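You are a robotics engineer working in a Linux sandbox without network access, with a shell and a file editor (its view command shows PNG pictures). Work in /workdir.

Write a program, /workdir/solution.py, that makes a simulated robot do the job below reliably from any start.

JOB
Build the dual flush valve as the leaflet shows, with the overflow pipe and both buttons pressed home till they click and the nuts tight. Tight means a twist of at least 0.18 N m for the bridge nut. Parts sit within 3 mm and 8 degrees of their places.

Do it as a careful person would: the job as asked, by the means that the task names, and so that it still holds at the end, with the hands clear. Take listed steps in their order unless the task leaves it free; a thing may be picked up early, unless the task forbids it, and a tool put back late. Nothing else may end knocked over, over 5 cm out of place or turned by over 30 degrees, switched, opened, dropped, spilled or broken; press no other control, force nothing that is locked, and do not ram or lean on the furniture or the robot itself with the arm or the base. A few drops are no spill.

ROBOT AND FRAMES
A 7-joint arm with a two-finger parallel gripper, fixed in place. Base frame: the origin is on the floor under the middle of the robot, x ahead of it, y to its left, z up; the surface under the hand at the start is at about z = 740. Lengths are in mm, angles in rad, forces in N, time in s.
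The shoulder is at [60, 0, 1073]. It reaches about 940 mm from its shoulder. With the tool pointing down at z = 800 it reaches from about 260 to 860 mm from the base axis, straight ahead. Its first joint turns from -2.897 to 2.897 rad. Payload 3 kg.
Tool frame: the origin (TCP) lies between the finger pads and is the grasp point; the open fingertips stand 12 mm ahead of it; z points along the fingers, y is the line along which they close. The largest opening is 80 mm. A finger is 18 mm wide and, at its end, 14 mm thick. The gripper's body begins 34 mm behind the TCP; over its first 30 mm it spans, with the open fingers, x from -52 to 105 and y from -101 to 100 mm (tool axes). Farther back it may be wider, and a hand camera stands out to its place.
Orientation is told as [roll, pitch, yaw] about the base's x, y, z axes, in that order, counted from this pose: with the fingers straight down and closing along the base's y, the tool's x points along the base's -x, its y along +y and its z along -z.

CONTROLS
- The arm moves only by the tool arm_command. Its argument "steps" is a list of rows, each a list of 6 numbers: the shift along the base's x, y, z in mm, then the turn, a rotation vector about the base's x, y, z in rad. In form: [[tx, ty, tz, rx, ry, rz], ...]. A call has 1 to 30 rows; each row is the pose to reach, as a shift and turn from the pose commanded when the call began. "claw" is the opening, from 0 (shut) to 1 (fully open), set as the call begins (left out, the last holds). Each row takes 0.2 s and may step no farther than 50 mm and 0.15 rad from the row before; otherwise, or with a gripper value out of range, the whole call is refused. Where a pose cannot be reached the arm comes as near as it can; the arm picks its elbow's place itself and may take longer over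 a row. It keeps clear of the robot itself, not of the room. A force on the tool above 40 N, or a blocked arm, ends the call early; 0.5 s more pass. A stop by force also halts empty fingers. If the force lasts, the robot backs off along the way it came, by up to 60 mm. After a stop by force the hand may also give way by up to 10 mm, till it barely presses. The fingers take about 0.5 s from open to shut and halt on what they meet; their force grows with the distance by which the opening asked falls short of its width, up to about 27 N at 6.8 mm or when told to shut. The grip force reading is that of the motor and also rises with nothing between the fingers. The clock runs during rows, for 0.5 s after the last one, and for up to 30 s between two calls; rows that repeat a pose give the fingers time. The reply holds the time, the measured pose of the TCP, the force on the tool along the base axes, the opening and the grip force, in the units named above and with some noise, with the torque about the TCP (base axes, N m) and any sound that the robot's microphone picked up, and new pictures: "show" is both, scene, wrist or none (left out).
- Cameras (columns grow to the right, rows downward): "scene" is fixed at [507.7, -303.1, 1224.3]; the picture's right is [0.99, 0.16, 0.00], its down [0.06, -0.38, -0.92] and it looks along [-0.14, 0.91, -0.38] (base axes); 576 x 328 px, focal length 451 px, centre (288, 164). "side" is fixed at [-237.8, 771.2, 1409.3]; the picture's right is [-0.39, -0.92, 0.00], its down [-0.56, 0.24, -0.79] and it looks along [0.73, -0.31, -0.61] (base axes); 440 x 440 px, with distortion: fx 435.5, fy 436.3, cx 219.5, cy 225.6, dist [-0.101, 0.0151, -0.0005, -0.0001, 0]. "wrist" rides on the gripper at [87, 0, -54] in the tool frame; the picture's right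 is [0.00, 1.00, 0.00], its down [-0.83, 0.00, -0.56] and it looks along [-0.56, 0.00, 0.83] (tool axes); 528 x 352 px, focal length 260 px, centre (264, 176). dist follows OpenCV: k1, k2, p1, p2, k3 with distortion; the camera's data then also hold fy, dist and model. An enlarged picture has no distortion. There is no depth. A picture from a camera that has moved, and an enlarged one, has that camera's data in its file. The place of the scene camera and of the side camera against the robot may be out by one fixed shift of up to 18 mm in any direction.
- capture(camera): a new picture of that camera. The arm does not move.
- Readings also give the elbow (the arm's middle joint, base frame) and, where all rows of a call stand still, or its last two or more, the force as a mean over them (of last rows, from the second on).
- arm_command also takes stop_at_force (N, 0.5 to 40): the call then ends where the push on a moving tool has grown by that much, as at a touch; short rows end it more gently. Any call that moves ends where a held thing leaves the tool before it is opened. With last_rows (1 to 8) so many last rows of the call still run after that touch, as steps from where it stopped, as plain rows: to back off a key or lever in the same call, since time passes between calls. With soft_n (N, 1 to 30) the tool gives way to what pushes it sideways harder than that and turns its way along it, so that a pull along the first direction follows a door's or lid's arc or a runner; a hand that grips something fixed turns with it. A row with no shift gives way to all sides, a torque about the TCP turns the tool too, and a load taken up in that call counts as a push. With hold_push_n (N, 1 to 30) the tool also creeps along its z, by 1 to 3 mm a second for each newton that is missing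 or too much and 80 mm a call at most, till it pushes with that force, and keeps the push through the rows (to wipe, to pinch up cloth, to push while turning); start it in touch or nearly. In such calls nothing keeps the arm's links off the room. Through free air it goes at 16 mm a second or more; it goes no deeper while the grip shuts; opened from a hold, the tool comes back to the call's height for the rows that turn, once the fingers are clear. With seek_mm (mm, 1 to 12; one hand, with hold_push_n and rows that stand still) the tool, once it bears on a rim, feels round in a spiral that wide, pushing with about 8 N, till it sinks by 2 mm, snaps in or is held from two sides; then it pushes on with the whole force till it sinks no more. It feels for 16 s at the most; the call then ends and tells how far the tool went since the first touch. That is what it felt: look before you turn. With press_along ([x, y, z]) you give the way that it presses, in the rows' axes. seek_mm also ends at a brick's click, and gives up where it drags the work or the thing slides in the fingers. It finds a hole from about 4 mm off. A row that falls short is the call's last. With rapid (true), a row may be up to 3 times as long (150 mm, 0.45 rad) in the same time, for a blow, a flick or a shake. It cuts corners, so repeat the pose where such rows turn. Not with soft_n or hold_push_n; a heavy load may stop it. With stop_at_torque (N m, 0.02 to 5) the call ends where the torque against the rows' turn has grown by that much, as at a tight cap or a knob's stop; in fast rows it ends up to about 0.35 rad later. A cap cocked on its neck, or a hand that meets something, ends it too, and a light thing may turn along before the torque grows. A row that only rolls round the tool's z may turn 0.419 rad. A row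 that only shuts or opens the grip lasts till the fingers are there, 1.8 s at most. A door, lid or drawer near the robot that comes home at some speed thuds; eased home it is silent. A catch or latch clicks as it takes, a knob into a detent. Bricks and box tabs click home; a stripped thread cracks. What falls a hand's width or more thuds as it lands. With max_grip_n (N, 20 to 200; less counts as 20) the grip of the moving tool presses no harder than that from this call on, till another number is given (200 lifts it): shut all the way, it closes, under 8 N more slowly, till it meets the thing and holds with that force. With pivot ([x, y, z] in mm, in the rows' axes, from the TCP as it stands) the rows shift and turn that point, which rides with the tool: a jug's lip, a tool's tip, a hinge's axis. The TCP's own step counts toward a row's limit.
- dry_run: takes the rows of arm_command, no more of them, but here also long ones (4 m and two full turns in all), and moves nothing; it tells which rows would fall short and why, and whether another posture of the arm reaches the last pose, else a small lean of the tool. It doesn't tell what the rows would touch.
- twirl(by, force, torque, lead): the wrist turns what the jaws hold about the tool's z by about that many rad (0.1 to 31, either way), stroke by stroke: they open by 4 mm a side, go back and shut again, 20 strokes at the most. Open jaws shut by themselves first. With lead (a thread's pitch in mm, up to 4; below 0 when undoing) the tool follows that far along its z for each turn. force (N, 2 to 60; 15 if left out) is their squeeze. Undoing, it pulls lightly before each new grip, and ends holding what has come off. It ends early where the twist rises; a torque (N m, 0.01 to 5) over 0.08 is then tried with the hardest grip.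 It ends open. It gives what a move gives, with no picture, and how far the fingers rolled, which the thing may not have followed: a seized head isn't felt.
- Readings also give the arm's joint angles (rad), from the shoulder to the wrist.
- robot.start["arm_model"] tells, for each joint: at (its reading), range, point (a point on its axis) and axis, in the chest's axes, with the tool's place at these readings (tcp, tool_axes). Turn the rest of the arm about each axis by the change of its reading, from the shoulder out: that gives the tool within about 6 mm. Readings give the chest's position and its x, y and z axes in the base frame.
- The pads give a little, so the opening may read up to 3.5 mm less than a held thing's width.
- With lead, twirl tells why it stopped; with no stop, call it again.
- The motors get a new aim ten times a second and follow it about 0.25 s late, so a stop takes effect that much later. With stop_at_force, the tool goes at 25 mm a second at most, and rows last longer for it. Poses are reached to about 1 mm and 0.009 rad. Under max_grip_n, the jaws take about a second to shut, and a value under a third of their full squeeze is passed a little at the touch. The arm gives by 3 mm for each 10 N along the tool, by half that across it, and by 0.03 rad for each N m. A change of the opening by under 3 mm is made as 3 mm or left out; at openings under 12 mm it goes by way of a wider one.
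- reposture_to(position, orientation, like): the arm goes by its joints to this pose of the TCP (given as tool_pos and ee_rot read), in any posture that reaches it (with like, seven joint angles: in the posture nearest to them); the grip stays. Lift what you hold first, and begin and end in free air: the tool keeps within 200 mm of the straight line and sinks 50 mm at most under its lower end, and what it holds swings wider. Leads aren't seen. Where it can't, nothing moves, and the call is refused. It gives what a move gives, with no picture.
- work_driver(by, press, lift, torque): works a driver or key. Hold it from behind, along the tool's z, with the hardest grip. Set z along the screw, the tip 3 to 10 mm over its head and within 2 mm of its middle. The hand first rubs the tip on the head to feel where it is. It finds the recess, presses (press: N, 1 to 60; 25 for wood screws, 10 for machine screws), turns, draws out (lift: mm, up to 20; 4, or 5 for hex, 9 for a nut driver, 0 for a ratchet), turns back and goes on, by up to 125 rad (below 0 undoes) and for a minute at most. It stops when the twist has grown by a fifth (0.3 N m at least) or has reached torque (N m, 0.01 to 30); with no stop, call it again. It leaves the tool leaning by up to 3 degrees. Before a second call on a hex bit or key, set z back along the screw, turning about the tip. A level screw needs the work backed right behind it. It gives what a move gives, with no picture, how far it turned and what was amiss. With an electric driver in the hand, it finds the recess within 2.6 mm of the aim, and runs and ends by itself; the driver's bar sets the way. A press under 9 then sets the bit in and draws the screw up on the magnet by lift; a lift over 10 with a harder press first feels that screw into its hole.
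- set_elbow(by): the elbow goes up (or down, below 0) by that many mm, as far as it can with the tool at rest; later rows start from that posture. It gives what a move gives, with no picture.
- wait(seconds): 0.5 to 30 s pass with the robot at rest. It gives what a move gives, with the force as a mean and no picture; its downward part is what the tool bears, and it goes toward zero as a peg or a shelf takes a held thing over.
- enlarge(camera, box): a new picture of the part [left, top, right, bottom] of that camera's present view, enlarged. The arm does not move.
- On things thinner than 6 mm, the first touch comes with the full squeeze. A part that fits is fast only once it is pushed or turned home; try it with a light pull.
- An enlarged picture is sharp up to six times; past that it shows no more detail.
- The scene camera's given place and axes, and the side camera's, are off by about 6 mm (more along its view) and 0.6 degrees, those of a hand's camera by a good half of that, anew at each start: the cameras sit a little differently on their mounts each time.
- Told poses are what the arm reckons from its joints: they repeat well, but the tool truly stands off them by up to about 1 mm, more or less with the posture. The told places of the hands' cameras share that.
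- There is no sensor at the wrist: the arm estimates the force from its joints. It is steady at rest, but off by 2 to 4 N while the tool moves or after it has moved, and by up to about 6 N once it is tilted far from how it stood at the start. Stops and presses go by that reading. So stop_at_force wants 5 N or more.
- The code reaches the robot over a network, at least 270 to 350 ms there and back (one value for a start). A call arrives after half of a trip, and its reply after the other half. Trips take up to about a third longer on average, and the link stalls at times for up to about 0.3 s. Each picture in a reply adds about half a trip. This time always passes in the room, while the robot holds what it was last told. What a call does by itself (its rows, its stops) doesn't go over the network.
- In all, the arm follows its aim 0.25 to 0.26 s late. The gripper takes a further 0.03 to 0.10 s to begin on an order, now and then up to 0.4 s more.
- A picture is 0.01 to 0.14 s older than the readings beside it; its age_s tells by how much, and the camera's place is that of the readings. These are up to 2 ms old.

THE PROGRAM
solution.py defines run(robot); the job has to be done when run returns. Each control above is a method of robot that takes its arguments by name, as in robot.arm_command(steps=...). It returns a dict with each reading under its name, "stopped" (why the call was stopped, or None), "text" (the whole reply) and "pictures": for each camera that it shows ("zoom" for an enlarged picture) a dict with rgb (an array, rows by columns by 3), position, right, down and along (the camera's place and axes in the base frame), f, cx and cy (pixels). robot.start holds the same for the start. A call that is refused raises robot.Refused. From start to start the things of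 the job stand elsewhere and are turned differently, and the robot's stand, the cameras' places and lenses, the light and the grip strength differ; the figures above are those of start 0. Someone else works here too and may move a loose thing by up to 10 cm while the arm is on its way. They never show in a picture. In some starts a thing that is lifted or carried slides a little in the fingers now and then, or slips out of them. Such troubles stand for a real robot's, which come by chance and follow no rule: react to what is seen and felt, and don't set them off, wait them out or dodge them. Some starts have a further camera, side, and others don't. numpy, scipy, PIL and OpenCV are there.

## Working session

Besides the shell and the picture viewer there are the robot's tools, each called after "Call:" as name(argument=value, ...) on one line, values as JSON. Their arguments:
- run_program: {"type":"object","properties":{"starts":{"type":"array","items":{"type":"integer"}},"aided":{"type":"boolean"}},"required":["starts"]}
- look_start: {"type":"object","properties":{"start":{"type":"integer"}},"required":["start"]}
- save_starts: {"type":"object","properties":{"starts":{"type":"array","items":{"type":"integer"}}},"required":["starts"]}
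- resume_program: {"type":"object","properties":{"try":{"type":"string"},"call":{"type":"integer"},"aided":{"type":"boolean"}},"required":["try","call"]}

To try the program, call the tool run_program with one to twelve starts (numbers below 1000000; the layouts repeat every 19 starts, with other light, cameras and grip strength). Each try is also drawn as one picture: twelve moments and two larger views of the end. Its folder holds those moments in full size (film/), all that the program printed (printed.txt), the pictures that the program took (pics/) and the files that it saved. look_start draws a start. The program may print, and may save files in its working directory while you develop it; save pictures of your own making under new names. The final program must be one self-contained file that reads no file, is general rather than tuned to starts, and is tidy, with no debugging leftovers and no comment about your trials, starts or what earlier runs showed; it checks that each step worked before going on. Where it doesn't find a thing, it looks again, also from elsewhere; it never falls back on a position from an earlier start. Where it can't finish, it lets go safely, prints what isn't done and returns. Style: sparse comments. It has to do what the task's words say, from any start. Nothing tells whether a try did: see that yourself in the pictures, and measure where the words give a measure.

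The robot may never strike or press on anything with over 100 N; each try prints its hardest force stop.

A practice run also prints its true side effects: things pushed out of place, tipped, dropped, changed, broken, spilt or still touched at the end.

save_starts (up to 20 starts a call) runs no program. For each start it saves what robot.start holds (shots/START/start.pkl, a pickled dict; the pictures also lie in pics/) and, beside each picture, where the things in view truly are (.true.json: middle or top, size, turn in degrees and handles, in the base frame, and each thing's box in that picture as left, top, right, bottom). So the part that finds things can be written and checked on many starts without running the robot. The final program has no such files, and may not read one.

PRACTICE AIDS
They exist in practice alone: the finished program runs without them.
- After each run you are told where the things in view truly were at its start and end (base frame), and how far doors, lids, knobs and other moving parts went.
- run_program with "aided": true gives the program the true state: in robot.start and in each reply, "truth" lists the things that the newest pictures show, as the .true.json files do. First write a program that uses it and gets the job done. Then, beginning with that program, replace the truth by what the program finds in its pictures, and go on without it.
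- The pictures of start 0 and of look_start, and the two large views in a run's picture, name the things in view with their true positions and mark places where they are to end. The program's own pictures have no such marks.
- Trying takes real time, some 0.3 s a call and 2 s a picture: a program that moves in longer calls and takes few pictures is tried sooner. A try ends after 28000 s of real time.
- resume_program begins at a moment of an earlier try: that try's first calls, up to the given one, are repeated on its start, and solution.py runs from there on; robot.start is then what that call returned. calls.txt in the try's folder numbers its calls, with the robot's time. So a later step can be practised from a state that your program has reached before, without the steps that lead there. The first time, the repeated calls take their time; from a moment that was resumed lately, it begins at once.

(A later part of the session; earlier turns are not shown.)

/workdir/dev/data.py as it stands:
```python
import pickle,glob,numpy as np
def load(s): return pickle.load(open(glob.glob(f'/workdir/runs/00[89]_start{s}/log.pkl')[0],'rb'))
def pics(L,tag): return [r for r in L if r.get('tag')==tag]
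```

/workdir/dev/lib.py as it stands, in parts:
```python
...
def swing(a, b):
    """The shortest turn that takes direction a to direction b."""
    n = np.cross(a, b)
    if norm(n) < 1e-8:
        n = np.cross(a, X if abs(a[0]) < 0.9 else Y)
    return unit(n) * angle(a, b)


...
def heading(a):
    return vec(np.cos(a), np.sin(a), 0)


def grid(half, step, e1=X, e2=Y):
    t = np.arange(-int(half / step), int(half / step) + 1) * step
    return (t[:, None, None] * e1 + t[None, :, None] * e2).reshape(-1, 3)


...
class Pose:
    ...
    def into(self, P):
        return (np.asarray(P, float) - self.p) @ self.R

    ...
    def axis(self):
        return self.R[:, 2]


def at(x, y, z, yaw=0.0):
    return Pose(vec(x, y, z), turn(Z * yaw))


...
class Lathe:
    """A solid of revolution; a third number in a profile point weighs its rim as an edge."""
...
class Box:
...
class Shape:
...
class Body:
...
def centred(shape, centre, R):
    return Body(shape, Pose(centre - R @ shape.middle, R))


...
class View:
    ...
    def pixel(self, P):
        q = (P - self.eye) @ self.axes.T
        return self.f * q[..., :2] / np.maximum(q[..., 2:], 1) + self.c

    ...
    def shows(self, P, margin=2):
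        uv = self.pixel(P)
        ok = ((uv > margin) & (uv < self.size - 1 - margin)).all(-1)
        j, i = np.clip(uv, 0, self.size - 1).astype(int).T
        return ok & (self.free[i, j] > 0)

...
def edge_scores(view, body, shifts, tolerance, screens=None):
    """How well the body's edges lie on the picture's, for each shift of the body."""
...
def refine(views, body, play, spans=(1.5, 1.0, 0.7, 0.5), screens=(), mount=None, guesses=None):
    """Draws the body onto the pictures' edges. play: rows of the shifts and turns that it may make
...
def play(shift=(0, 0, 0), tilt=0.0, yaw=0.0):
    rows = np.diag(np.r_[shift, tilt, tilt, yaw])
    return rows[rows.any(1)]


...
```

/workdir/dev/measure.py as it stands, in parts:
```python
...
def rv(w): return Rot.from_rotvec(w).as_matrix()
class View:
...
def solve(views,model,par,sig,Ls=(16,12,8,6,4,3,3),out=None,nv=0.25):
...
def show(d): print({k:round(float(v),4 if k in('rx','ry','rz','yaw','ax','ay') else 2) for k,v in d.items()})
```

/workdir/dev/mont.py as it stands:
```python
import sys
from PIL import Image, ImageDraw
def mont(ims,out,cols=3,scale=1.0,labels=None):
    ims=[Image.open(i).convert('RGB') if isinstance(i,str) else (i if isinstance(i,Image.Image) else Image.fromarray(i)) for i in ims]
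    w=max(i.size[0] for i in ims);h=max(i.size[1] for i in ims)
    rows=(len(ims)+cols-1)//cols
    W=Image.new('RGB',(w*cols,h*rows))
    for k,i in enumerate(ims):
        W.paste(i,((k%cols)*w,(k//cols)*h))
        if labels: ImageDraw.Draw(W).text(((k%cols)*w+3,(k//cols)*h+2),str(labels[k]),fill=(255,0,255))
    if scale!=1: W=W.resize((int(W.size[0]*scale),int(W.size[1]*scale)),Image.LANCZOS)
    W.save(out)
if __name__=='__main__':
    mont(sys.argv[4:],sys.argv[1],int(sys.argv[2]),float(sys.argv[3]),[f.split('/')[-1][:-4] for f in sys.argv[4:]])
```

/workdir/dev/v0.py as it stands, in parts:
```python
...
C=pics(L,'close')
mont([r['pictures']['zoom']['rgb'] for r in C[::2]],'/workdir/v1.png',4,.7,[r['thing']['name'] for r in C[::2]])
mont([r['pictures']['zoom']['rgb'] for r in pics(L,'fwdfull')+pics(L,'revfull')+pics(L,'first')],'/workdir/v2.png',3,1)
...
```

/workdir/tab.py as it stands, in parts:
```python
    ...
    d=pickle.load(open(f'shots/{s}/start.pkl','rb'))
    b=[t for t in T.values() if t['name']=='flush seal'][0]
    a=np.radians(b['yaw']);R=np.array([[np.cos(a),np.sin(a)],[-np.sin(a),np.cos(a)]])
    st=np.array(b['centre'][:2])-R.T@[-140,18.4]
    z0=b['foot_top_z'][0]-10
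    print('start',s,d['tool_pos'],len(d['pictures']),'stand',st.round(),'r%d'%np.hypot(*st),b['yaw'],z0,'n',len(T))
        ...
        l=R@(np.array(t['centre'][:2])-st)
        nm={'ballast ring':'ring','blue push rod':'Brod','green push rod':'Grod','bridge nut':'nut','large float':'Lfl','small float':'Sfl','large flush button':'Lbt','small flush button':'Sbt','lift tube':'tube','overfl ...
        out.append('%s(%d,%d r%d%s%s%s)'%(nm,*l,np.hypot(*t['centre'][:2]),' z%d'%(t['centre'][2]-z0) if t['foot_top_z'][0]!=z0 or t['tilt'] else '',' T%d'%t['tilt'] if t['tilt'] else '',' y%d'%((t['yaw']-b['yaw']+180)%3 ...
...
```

View /workdir/v1.png

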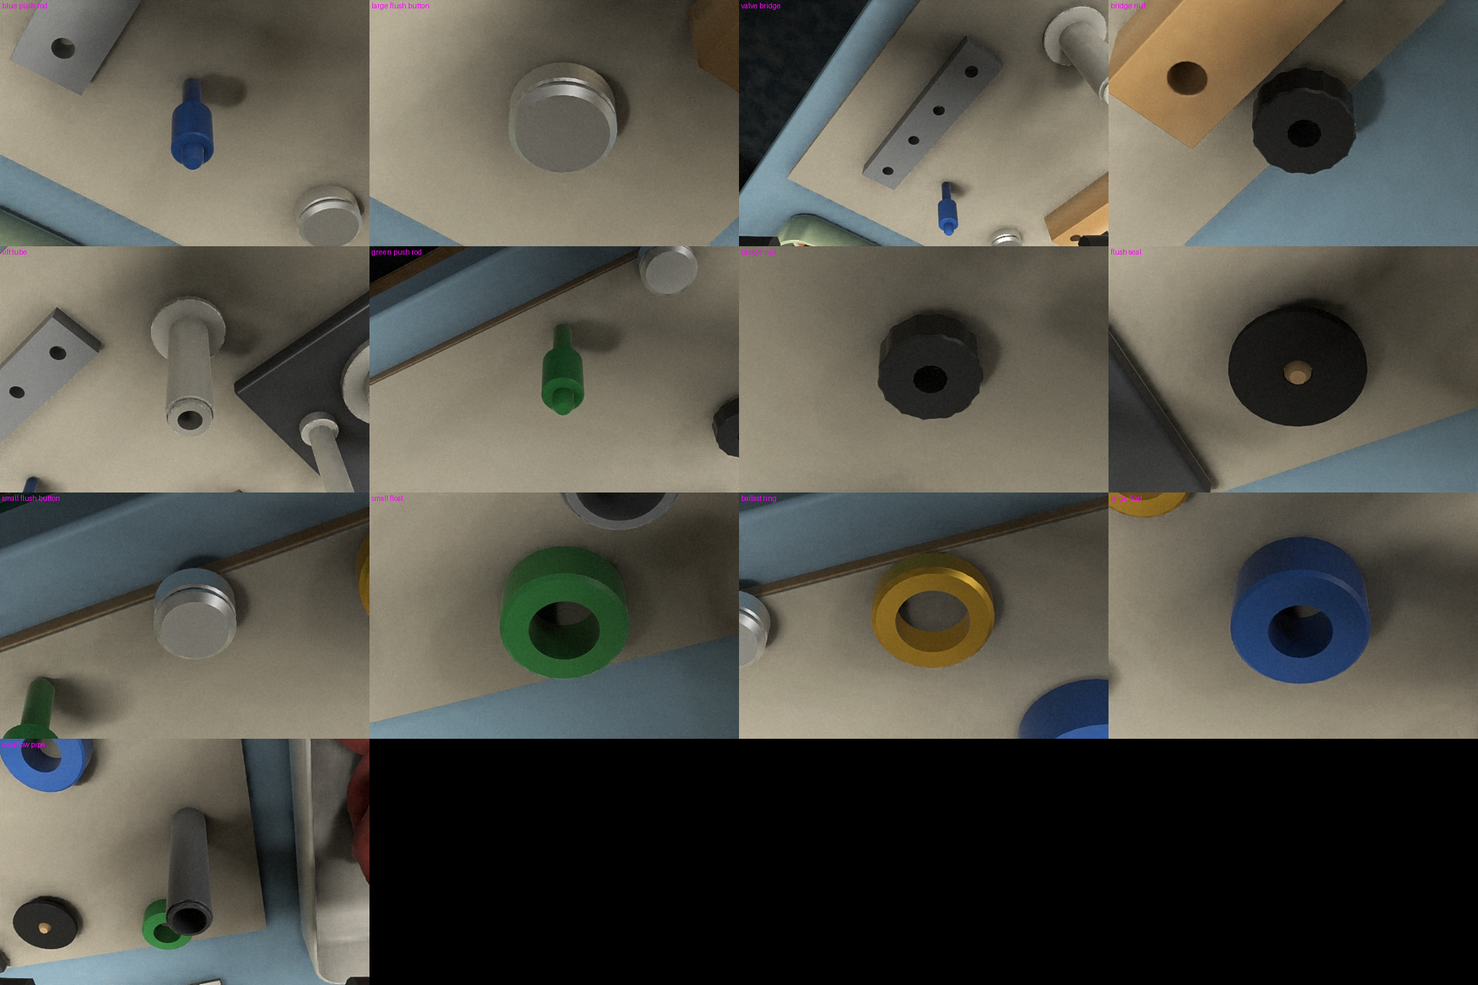

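View /workdir/v2.png

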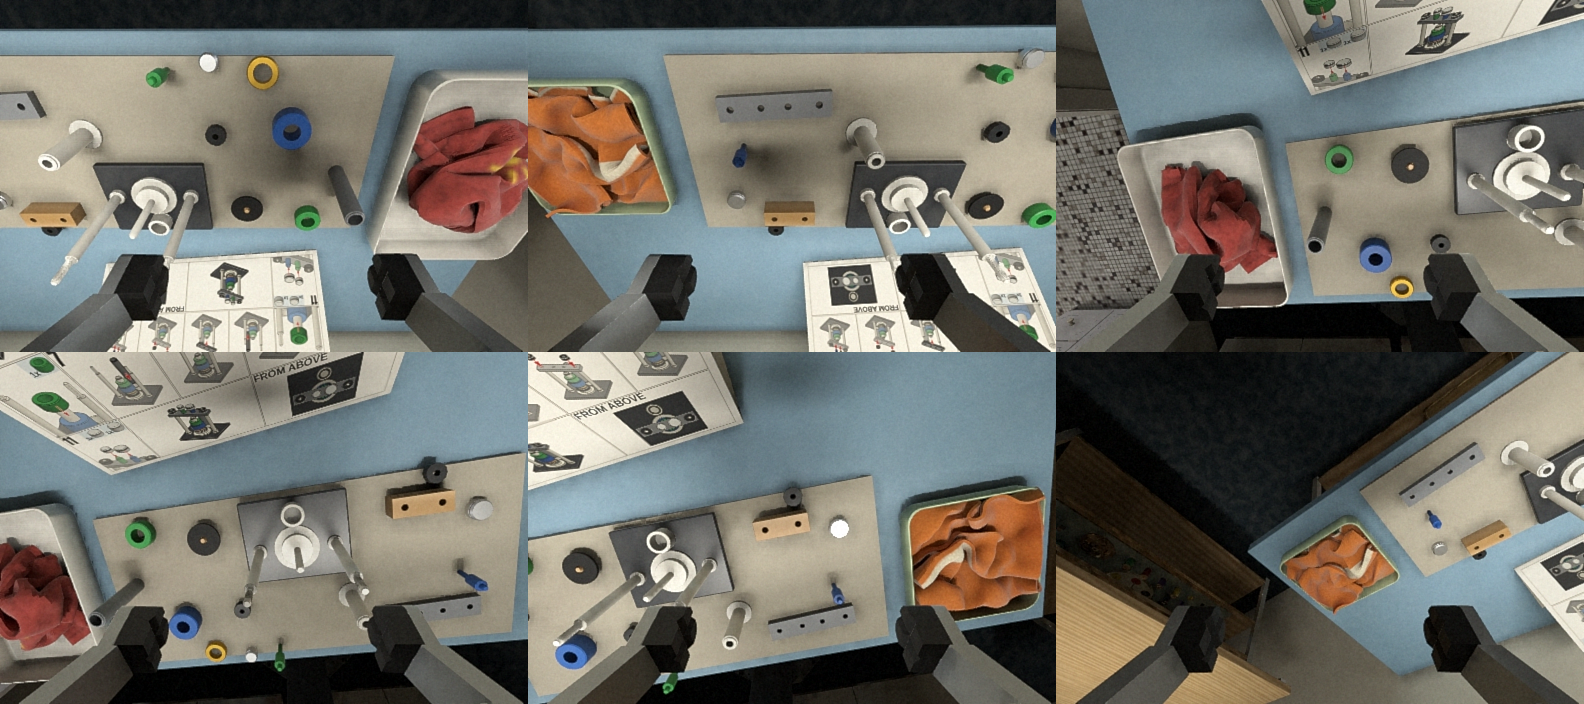

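```bash
cd /workdir/dev; cat > m3.py <<'E'
from measure import *
from data import *
import io,contextlib
cal=pickle.load(open('cal.pkl','rb'))
def G(d): return type('o',(),d)
def ringm(d):
    g=G(d); return [(0,0,[(g.ri,0),(g.ro,0),(g.ro,g.h-g.c),(g.rt,g.h),(g.ri,g.h)])]
def sealm(d):
    g=G(d); return [(0,0,[(g.ri,0),(g.ro,0),(g.ro,g.h),(g.ri,g.h)])]
def tubem(d):
    g=G(d); return [(0,0,[(g.ri,0),(g.rf,0),(g.rf,g.hf),(g.ro,g.hf),(g.ro,g.h-g.c),(g.rt,g.h-g.c),(g.rt,g.h),(g.ri,g.h)])]
def pipem(d):
    g=G(d); return [(0,0,[(g.ri,0),(g.ro,0),(g.ro,g.h-g.c),(g.rt,g.h-g.c),(g.rt,g.h),(g.ri,g.h)])]
def rodm(d):
    g=G(d); return [(0,0,[(0,0),(g.rs,0),(g.rs,g.z1),(g.ro,g.z1),(g.ro,g.z2),(g.rp,g.z2),(g.rp,g.h-g.c),(g.rt,g.h),(0,g.h)])]
def butm(d):
    g=G(d); return [(0,0,[(0,0),(g.ro,0),(g.ro,g.z1),(g.ro-1.5,g.z1),(g.ro-1.5,g.z2),(g.ro,g.z2),(g.rt,g.h),(0,g.h)])]
def brm(d):
    g=G(d); return [(x,0,[(r,0),(r+.01,0),(r+.01,0.001)]) for x,r in ((-g.a,g.ra),(g.a,g.ra),(-g.b,g.rb),(g.b,g.rb))]
M={'ballast ring':(ringm,dict(ri=11.5,ro=19,h=11,c=1.5,rt=17.5)),'large float':(ringm,dict(ri=11.5,ro=25,h=26,c=1.5,rt=23.5)),'small float':(ringm,dict(ri=11.5,ro=21,h=20,c=1.5,rt=19.5)),
'flush seal':(sealm,dict(ri=5.4,ro=26,h=5)),'bridge nut':(sealm,dict(ri=4.2,ro=13.7,h=15)),'lift tube':(tubem,dict(ri=5.5,rf=21,hf=5,ro=11,h=80,c=3,rt=10)),'overflow pipe':(pipem,dict(ri=9,ro=12,h=105,c=3,rt=11)),
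'blue push rod':(rodm,dict(rs=4,z1=28,ro=8,z2=48,rp=4,h=56,c=1,rt=3)),'large flush button':(butm,dict(ro=15,z1=9,z2=12,rt=13,h=14)),'small flush button':(butm,dict(ro=11,z1=9,z2=12,rt=9,h=14)),'valve bridge':(brm,dict(a=56,b=16,ra=4.5,rb=4.5))}
name=sys.argv[1]; model,p0=M[name]; out=[];IM=[]
for s in (3,6,8,10,14,4,5):
    L=load(s); C=[r for r in pics(L,'close') if r['thing']['name']==name][:2]; t=C[0]['thing']
    if t['tilt']: continue
    V=[View(r['pictures']['zoom']) for r in C]; m=cal[s][2]
    par=dict(zip(('tx','ty','tz','rx','ry','rz'),m),x=t['centre'][0],y=t['centre'][1],z=t['foot_top_z'][0]+cal[s][0][2]-749+(12 if 'valve' in name else 0),yaw=np.radians(t['yaw']),**p0)
    base={k:.001 for k in par}; base.update(rx=1e-5,ry=1e-5,rz=1e-5,x=2,y=2,z=.5,yaw=.02)
    with contextlib.redirect_stdout(io.StringIO()):
        d,ims=solve(V,model,par,base,Ls=(12,8,5),nv=.5)
        d,ims=solve(V,model,d,{**base,**{k:1 for k in p0},'h':.01},Ls=(5,4,3,3),nv=.5)
    out.append([d[k] for k in p0]); IM+=ims[:1]
out=np.array(out); print(name,{k:(round(a,2),round(b,2)) for k,a,b in zip(p0,np.median(out,0).tolist(),out.std(0).tolist())})
cv2.imwrite('/tmp/m_%s.png'%name.replace(' ','_'),IM[0][:,176:880,::-1])
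E
for n in 'ballast ring' 'large float' 'small float' 'flush seal' 'bridge nut' 'lift tube' 'overflow pipe' 'blue push rod' 'large flush button' 'small flush button' 'valve bridge'; do echo "$n"; done | xargs -P2 -I{} python3 m3.py "{}"; python3 mont.py ../v1.png 4 .6 /tmp/m_*.png
```

```text
large float {'ri': (11.48, 0.03), 'ro': (24.92, 0.03), 'h': (26.0, 0.0), 'c': (1.75, 0.02), 'rt': (23.57, 0.05)}
ballast ring {'ri': (11.51, 0.02), 'ro': (18.94, 0.02), 'h': (11.0, 0.0), 'c': (1.73, 0.03), 'rt': (17.54, 0.02)}
flush seal {'ri': (5.23, 0.01), 'ro': (25.87, 0.03), 'h': (5.0, 0.0)}
small float {'ri': (11.48, 0.02), 'ro': (20.93, 0.04), 'h': (20.0, 0.0), 'c': (1.75, 0.03), 'rt': (19.56, 0.04)}
bridge nut {'ri': (4.43, 0.02), 'ro': (13.43, 0.13), 'h': (15.0, 0.0)}
overflow pipe {'ri': (8.64, 0.02), 'ro': (11.61, 0.17), 'h': (105.0, 0.0), 'c': (2.37, 0.39), 'rt': (11.06, 0.45)}
lift tube {'ri': (5.44, 0.03), 'rf': (20.96, 0.04), 'hf': (4.43, 0.19), 'ro': (10.76, 0.16), 'h': (80.0, 0.0), 'c': (3.26, 0.56), 'rt': (9.6, 0.41)}
large flush button {'ro': (14.98, 0.02), 'z1': (8.19, 0.52), 'z2': (11.83, 0.04), 'rt': (12.99, 0.02), 'h': (14.0, 0.0)}
blue push rod {'rs': (3.26, 0.29), 'z1': (26.65, 0.11), 'ro': (7.92, 0.01), 'z2': (47.39, 0.05), 'rp': (4.07, 0.19), 'h': (56.0, 0.0), 'c': (1.9, 0.28), 'rt': (2.81, 0.02)}
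small flush button {'ro': (11.01, 0.02), 'z1': (8.24, 0.07), 'z2': (11.8, 0.13), 'rt': (8.99, 0.07), 'h': (14.0, 0.0)}
valve bridge {'a': (55.92, 0.03), 'b': (16.97, 0.02), 'ra': (4.48, 0.05), 'rb': (4.26, 0.05)}
```

View /workdir/v1.png

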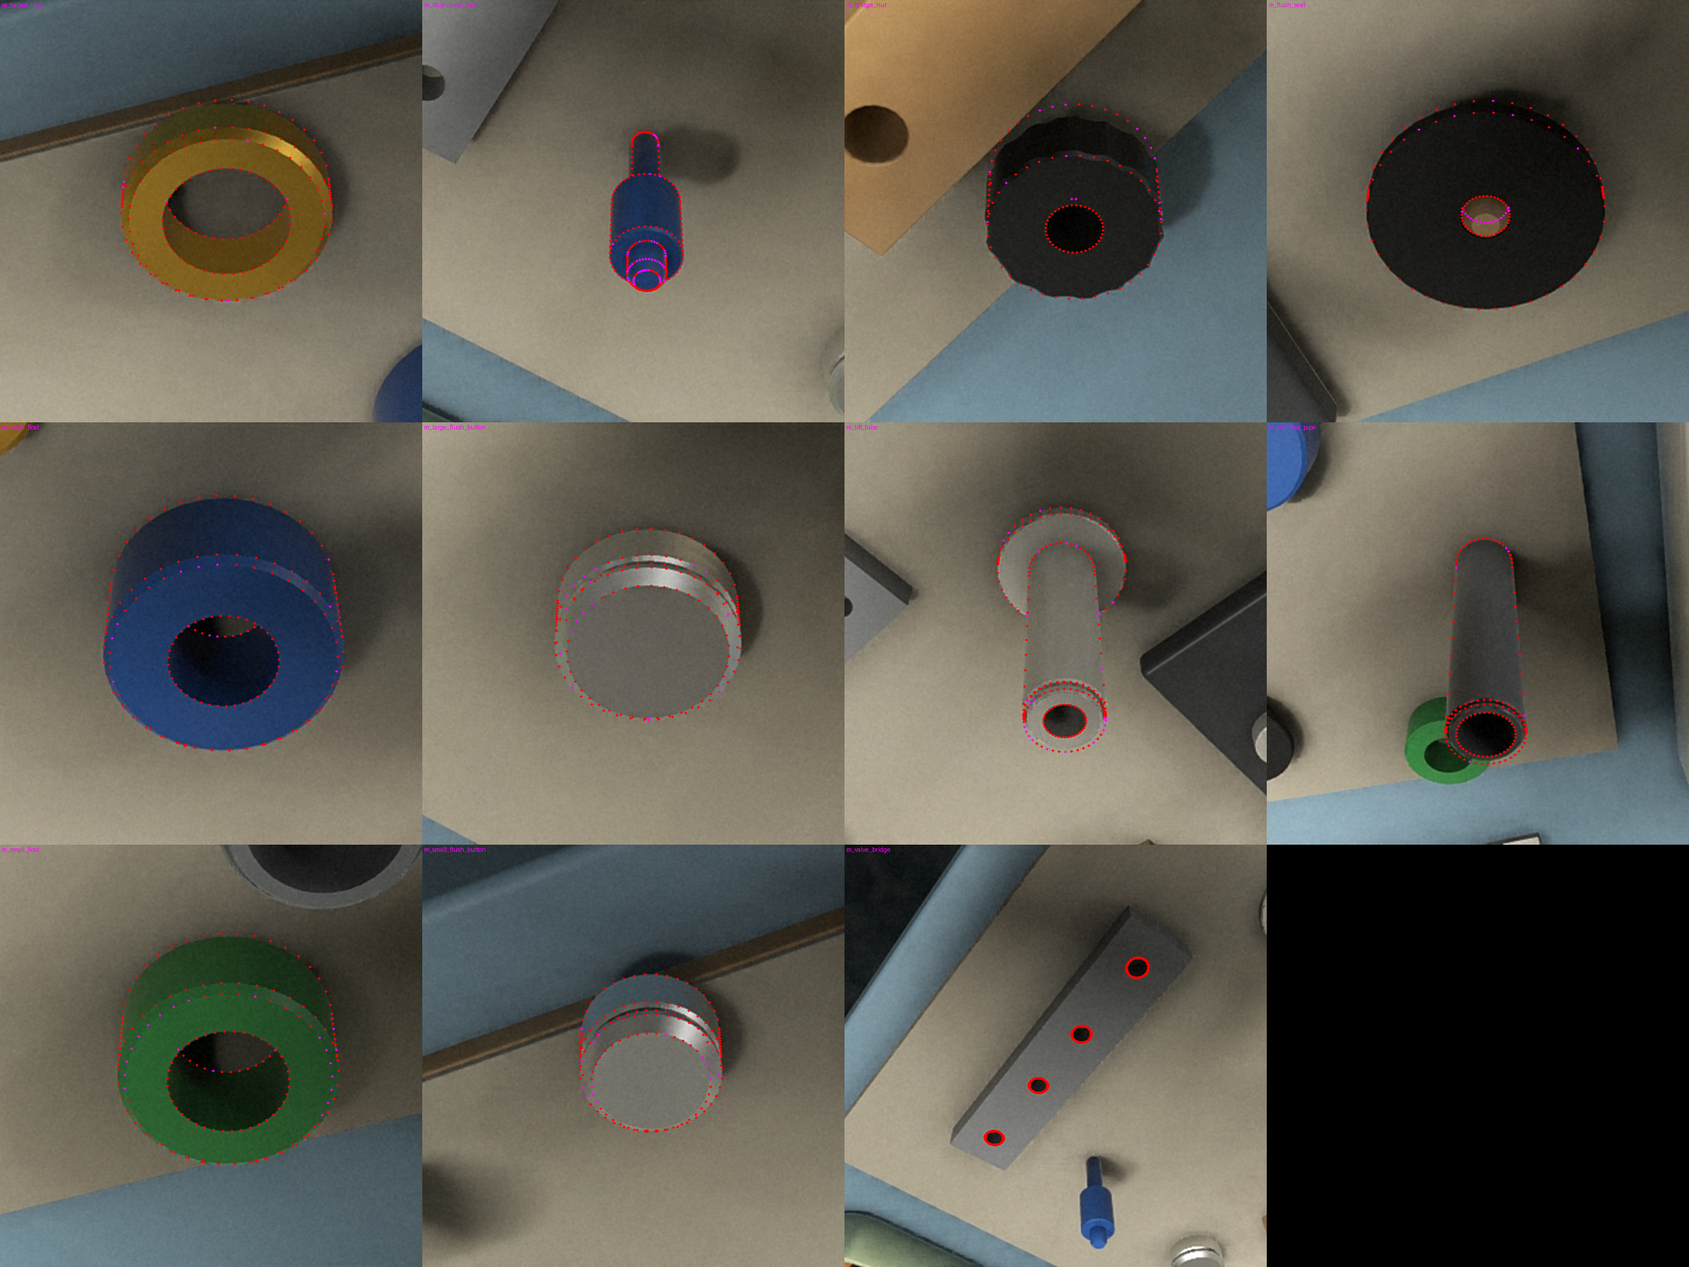

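```bash
cd /workdir/dev; cat > v0.py <<'E'
from data import *
from mont import mont
import numpy as np
I=[];N=[]
for s in (0,1,2,4,5,9,11,12,15,18):
    for r in pics(load(s),'close'):
        t=r['thing']
        if t['tilt']>30 or (s==1 and 'blue' in t['name']): I.append((255*(r['pictures']['zoom']['rgb'][:,88:440]/255.)**.65).astype(np.uint8)); N.append('%d %s %d'%(s,t['name'],t['tilt']))
mont(I,'/workdir/v1.png',6,.85,N)
E
python3 v0.py
```

```text
(no output)
```

View /workdir/v1.png

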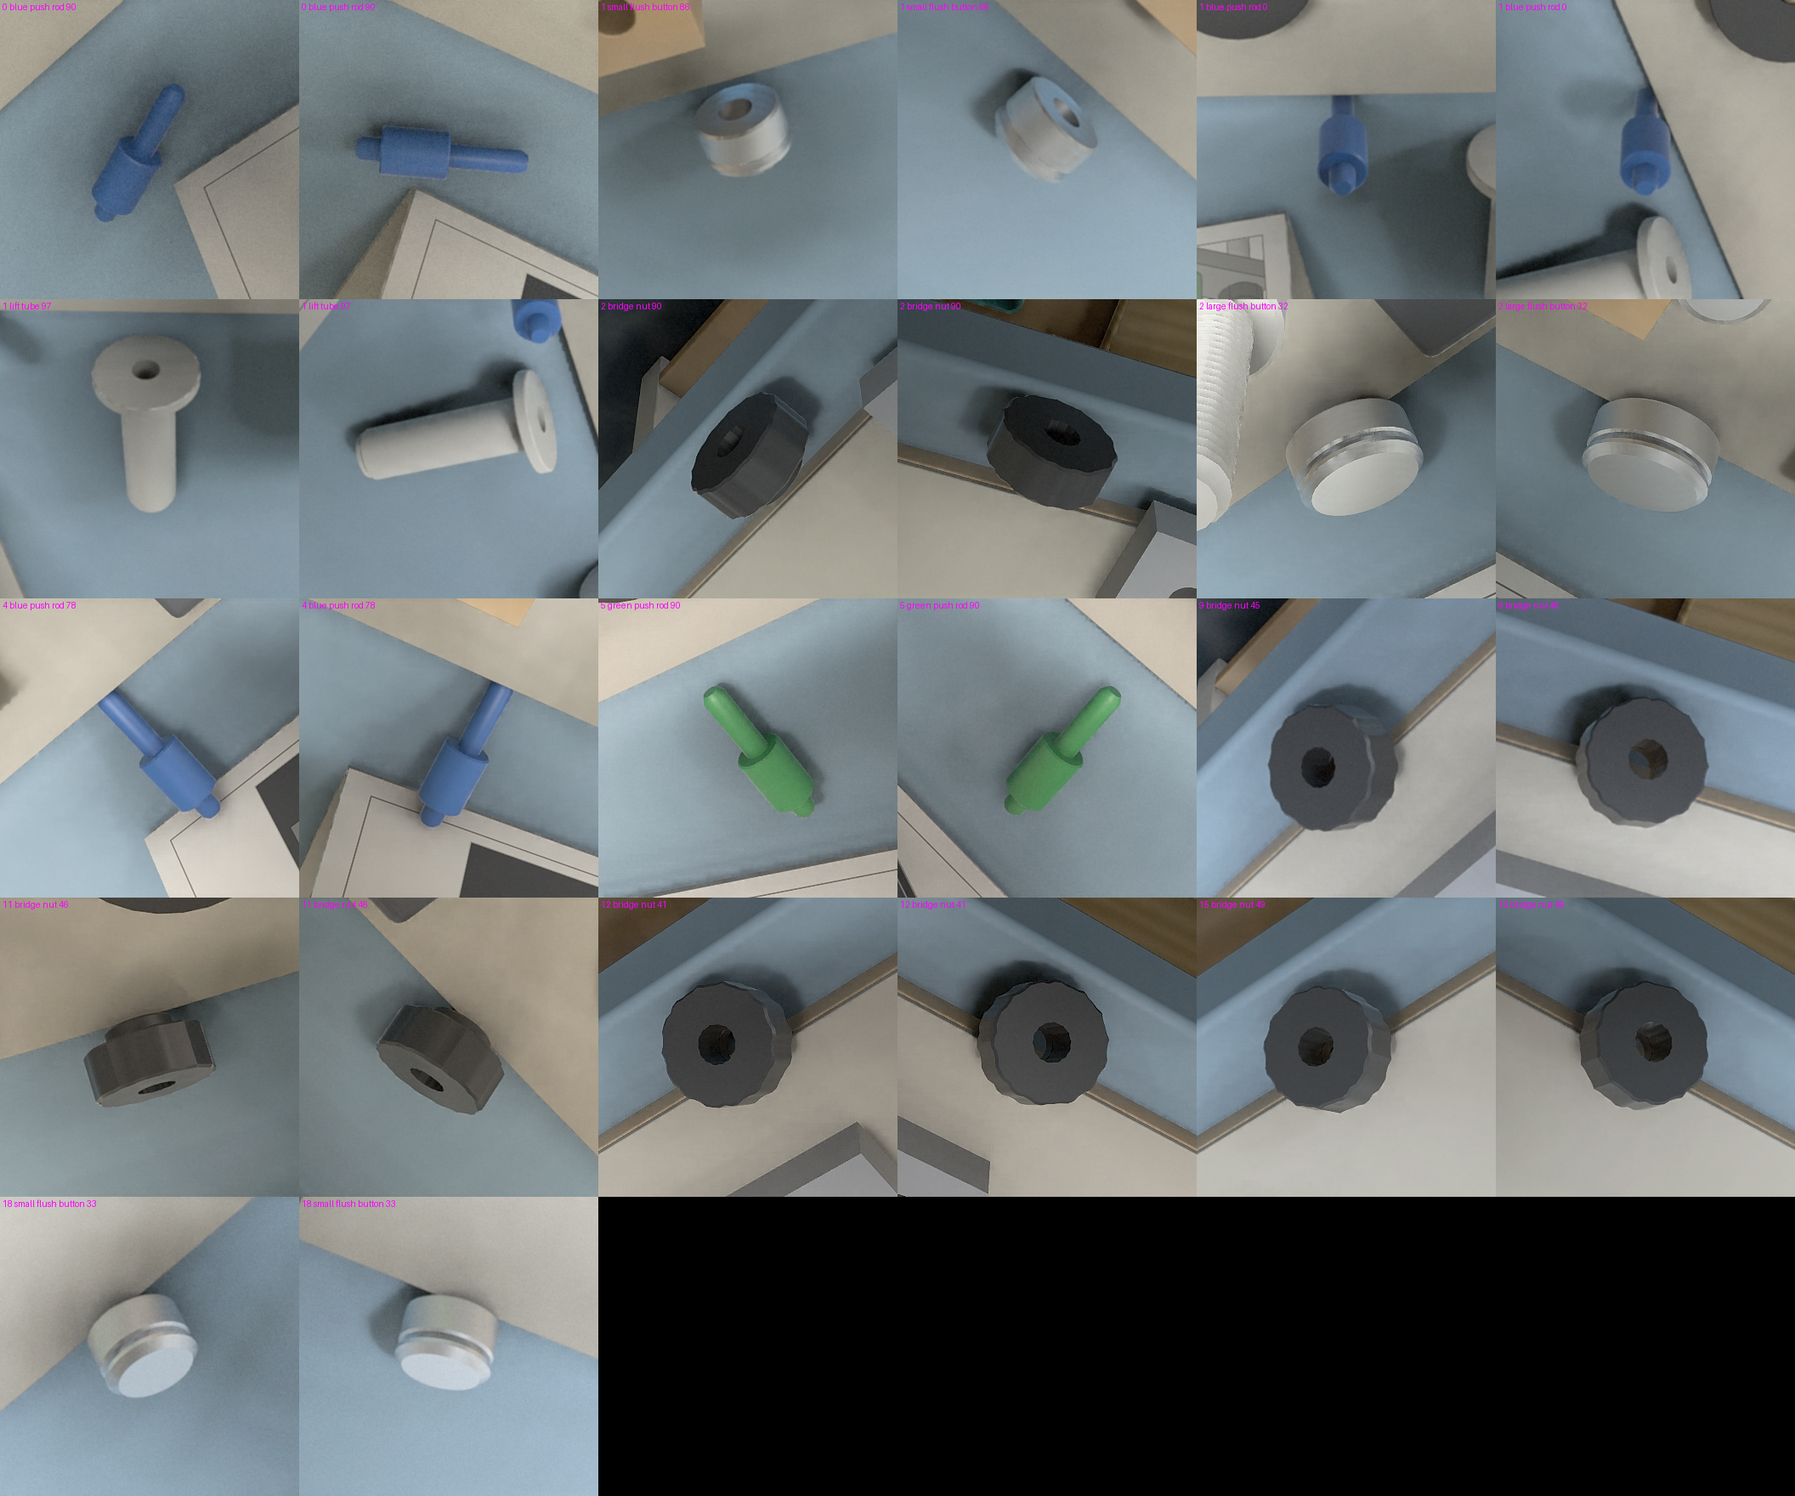

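```bash
cd /workdir/dev; cat > m4.py <<'E'
from measure import *
from data import *
import io,contextlib
import lib
cal=pickle.load(open('cal.pkl','rb'))
def G(d): return type('o',(),d)
def rodm(d):
    g=G(d); return [(0,0,[(0,0),(g.r0,0),(g.rs,g.c0),(g.rs,g.z1),(g.ro,g.z1),(g.ro,g.z2),(g.rp,g.z2),(g.rp,g.h-g.c),(g.rt,g.h),(0,g.h)])]
def nutm(d):
    g=G(d); return [(0,0,[(g.ri,0),(g.rb,0),(g.rb,g.zb),(g.ro,g.zb),(g.ro,g.h),(g.ri,g.h)])]
def butm(d):
    g=G(d); return [(0,0,[(g.ri,0),(g.ro,0),(g.ro,g.z1),(g.ro-1.5,g.z1),(g.ro-1.5,g.z2),(g.ro,g.z2),(g.rt,g.h),(0,g.h)])]
def tubem(d):
    g=G(d); return [(0,0,[(g.ri,0),(g.rf,0),(g.rf,g.hf),(g.ro,g.hf),(g.ro,g.h-g.c),(g.rt,g.h),(g.ri,g.h)])]
ROD=dict(r0=2.6,c0=2,rs=4,z1=27,ro=8,z2=47.4,rp=4,h=56,c=2,rt=2.8)
IM=[]
for s,name,model,p0 in ((0,'blue push rod',rodm,ROD),(5,'green push rod',rodm,ROD),(4,'blue push rod',rodm,ROD),(11,'bridge nut',nutm,dict(ri=4.4,rb=8,zb=4,ro=13.6,h=15)),(1,'small flush button',butm,dict(ri=4.3,ro=11,z1=8.2,z2=11.8,rt=9,h=14)),(1,'lift tube',tubem,dict(ri=5.45,rf=21,hf=5,ro=11,h=80,c=2,rt=9.6))):
    L=load(s); C=[r for r in pics(L,'close') if r['thing']['name']==name and r['thing']['tilt']>40][:2]; t=C[0]['thing']; m=cal[s][2]
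    V=[lib.View(r['pictures']['zoom'],m) for r in C]; sh=lib.Shape(lib.Lathe(model(p0)[0][2]),gap=1.5); best=[]
    for hd in np.arange(0,360,5):
        b=lib.centred(sh,np.array(t['centre']),rv(np.radians(t['tilt'])*lib.heading(np.radians(hd))))
        best.append((sum(lib.edge_scores(v,b,lib.grid(2,.5,*v.axes[:2]),.7).max() for v in V),hd,b))
    sc,hd,b=max(best,key=lambda x:x[0]); b=lib.refine(V,b,lib.play((2,2,2),.1,.1),(2,1.5,1,.7,.5))
    w=lib.swing(lib.Z,b.pose.axis); J=lib.Pose(*cal[s][:2]); print(s,name,J.into(b.centre).round(1),(b.pose.axis@J.R).round(2))
    V=[View(r['pictures']['zoom']) for r in C]
    par=dict(zip(('tx','ty','tz','rx','ry','rz'),m),**dict(zip('xyz',b.pose.p)),ax=w[0],ay=w[1],**p0)
    base={k:.001 for k in par}; base.update(rx=1e-5,ry=1e-5,rz=1e-5,x=2,y=2,z=2,ax=.05,ay=.05)
    with contextlib.redirect_stdout(io.StringIO()):
        d,ims=solve(V,model,par,{**base,**{k:1 for k in p0},'h':.01},Ls=(6,5,4,3,3),nv=.5)
    show({k:d[k] for k in p0}); IM+=[i[:,176:880] for i in ims]
mont(IM,'../v1.png',4,.6)
E
python3 m4.py
```

```text
0 blue push rod [239.6 127.7  -1.3] [0.94 0.35 0.  ]
{'r0': 2.38, 'c0': 2.24, 'rs': 3.78, 'z1': 25.88, 'ro': 7.58, 'z2': 47.91, 'rp': 3.71, 'h': 56.0, 'c': 1.5, 'rt': 2.5}
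5 green push rod [-137.3  125.9   -1.3] [-0.12  0.99 -0.  ]
{'r0': 2.45, 'c0': 2.37, 'rs': 3.97, 'z1': 25.9, 'ro': 7.6, 'z2': 47.78, 'rp': 3.58, 'h': 56.0, 'c': 1.14, 'rt': 2.61}
4 blue push rod [120.2 113.    0.2] [0.01 0.98 0.2 ]Traceback (most recent call last):
  File "/workdir/dev/m4.py", line 29, in <module>
    d,ims=solve(V,model,par,{**base,**{k:1 for k in p0},'h':.01},Ls=(6,5,4,3,3),nv=.5)
          ~~~~~^^^^^^^^^^^^^^^^^^^^^^^^^^^^^^^^^^^^^^^^^^^^^^^^^^^^^^^^^^^^^^^^^^^^^^^
  File "/workdir/dev/measure.py", line 70, in solve
    x=least_squares(res,x,x_scale=sg,max_nfev=6).x
      ~~~~~~~~~~~~~^^^^^^^^^^^^^^^^^^^^^^^^^^^^^
    return func(*args, **kwargs)
    result = trf(vector_fun.fun, vector_fun.jac, x0, f0, J0, lb, ub, ftol, xtol,
                 gtol, max_nfev, x_scale, loss_function, tr_solver,
                 tr_options.copy(), verbose, callback=callback_wrapped)
    return trf_no_bounds(
        fun, jac, x0, f0, J0, ftol, xtol, gtol, max_nfev, x_scale,
        loss_function, tr_solver, tr_options, verbose, callback=callback)
    f_new = fun(x_new)
    self._update_fun()
    ~~~~~~~~~~~~~~~~^^
    self.f = self.fun_wrapped(xp_copy(self.x))
             ~~~~~~~~~~~~~~~~^^^^^^^^^^^^^^^^^
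    return np.atleast_1d(self.fun(x))
                         ~~~~~~~~^^^
    return self.f(x, *self.args, **self.kwargs)
           ~~~~~~^^^^^^^^^^^^^^^^^^^^^^^^^^^^^^
  File "/workdir/dev/measure.py", line 67, in res
    ok,tg,n,w,_=M[vi]; e=((v.px(geo(x,vi)[3])-tg)*n).sum(1)[ok]; c=L/5
                           ~~~~~~~~~~~~~~~~~~^~~
ValueError: operands could not be broadcast together with shapes (400,2) (420,2) 
```

View /workdir/v1.png

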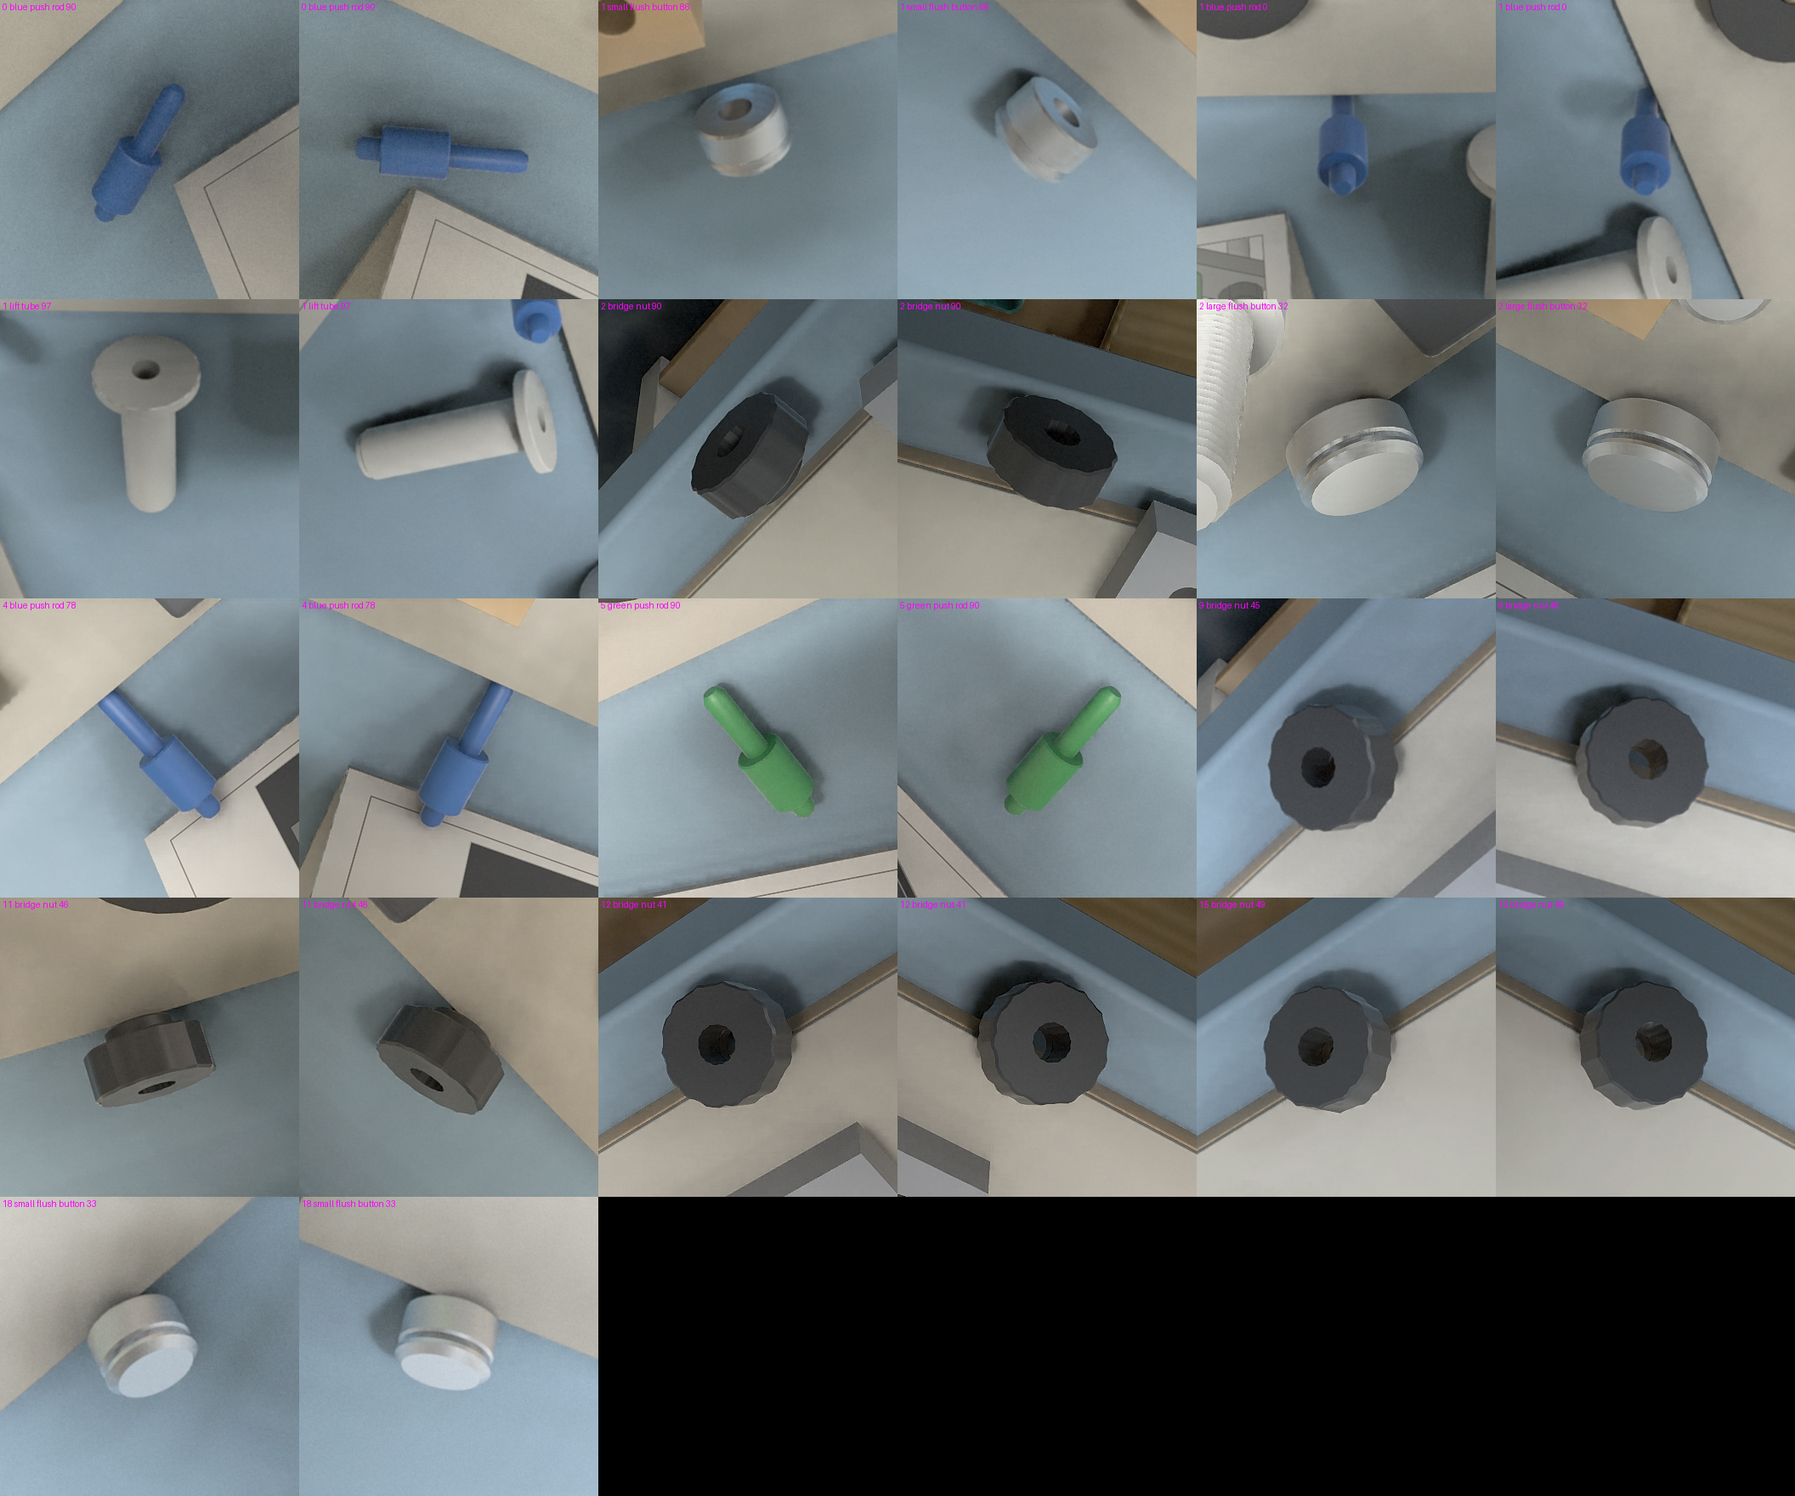

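```bash
cd /workdir/dev; sed -i "s/for s,name,model,p0 in ((0,'blue push rod',rodm,ROD),(5,'green push rod',rodm,ROD),(4,'blue push rod',rodm,ROD),/for s,name,model,p0 in (/" m4.py; python3 m4.py
cat > m5.py <<'E'
from lib import *
from data import *
from mont import mont
cal=pickle.load(open('cal.pkl','rb'))
def ortho(v,J,z,x0,x1,y0,y1,k):
    xs=np.arange(x0,x1,1/k); ys=np.arange(y1,y0,-1/k)
    P=J.out(np.stack(np.broadcast_arrays(xs[None],ys[:,None],z),-1)); uv=v.pixel(P).astype(np.float32)
    return cv2.remap(v.rgb,uv[...,0],uv[...,1],cv2.INTER_LINEAR)
I=[]
for s in (3,7,16):
    L=load(s); J=Pose(*cal[s][:2]); m=cal[s][2]
    V=[View(r['pictures']['zoom'],m) for r in pics(L,'fwd')+pics(L,'rev')]
    V=[v for v in V if v.shows(J.out([[125,30,28],[215,70,28]])).all()]
    best=[]
    for z in (22,24,26,28,30,32):
      for hx in (36,38,40,42):
        for hy in (12,14,15,16):
          b=Body(Shape(Box((-hx,hx),(-hy,hy),(0,z))),J*at(170,45,0)); sh=grid(20,1)@J.R.T
          sc=sum(edge_scores(v,b,sh,1) for v in V)/len(V); best.append((sc.max().round(2),z,hx,hy,J.into(b.pose.p+sh[sc.argmax()]).round(1).tolist()))
    print(s,len(V),sorted(best)[-3:]); z=max(best)[1]
    I+=[ortho(V[-1],J,z,110,230,10,80,4)]
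mont(I,'../v2.png',3)
E
python3 m5.py; python3 -c "
import pickle
d=pickle.load(open('/workdir/shots/3/start.pkl','rb'))
print([j['range'] for j in d['arm_model']['joints']] if 'joints' in d['arm_model'] else d['arm_model'])"
```

```text
11 bridge nut [-113.8   92.9    3.6] [-0.05  0.73  0.68]
{'ri': 4.4, 'rb': 7.48, 'zb': 4.28, 'ro': 13.59, 'h': 15.0}
1 small flush button [139.3 100.7   1.7] [0.01 0.99 0.1 ]
{'ri': 4.34, 'ro': 10.84, 'z1': 8.6, 'z2': 12.26, 'rt': 8.92, 'h': 14.0}
1 lift tube [-238.1  142.7    6.1] [-0.04  0.99 -0.13]
{'ri': 5.37, 'rf': 21.08, 'hf': 4.64, 'ro': 11.1, 'h': 80.0, 'c': 2.72, 'rt': 9.37}
3 3 [(np.float32(0.64), 28, 38, 14, [173.0, 40.0, 0.0]), (np.float32(0.66), 26, 40, 14, [176.0, 40.0, 0.0]), (np.float32(0.66), 28, 40, 14, [175.0, 40.0, 0.0])]
7 3 [(np.float32(0.6), 30, 40, 14, [175.0, 40.0, 0.0]), (np.float32(0.63), 26, 40, 14, [176.0, 40.0, 0.0]), (np.float32(0.64), 28, 40, 14, [175.0, 40.0, 0.0])]
16 3 [(np.float32(0.62), 28, 38, 14, [174.0, 39.0, 0.0]), (np.float32(0.65), 26, 40, 14, [176.0, 39.0, 0.0]), (np.float32(0.65), 28, 40, 14, [175.0, 39.0, 0.0])]
{'at': [0.11746, -0.47962, 0.0075, 2.72062, 0.00436, 0.90076, 0.1213], 'range': [[-2.86234, 2.86234], [-1.72788, 1.72788], [-2.86234, 2.86234], [0.10472, 3.03687], [-2.86234, 2.86234], [-0.57596, 3.12414], [-3.64774, 2.07694]], 'point': [[60.0, 0.0, 0.0], [60.0, 0.0, 0.0], [-84.8, -17.1, 280.3], [-12.2, -7.9, 318.4], [337.3, 35.1, 144.6], [337.3, 35.1, 144.6], [424.7, 45.8, 37.6]], 'axis': [[0.0, 0.0, 1.0], [-0.1173, 0.9931, 0.0], [-0.4583, -0.0541, 0.8871], [-0.1239, 0.9923, -0.0035], [0.778, 0.095, -0.6211], [-0.1211, 0.9926, 0.0], [-0.0001, 0.0, -1.0]], 'slides': [False, False, False, False, False, False, False], 'tcp': [424.7, 45.8, -62.4], 'tool_axes': [[-1.0, -0.0002, 0.0001],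 [-0.0002, 1.0, 0.0], [-0.0001, 0.0, -1.0]]}
```

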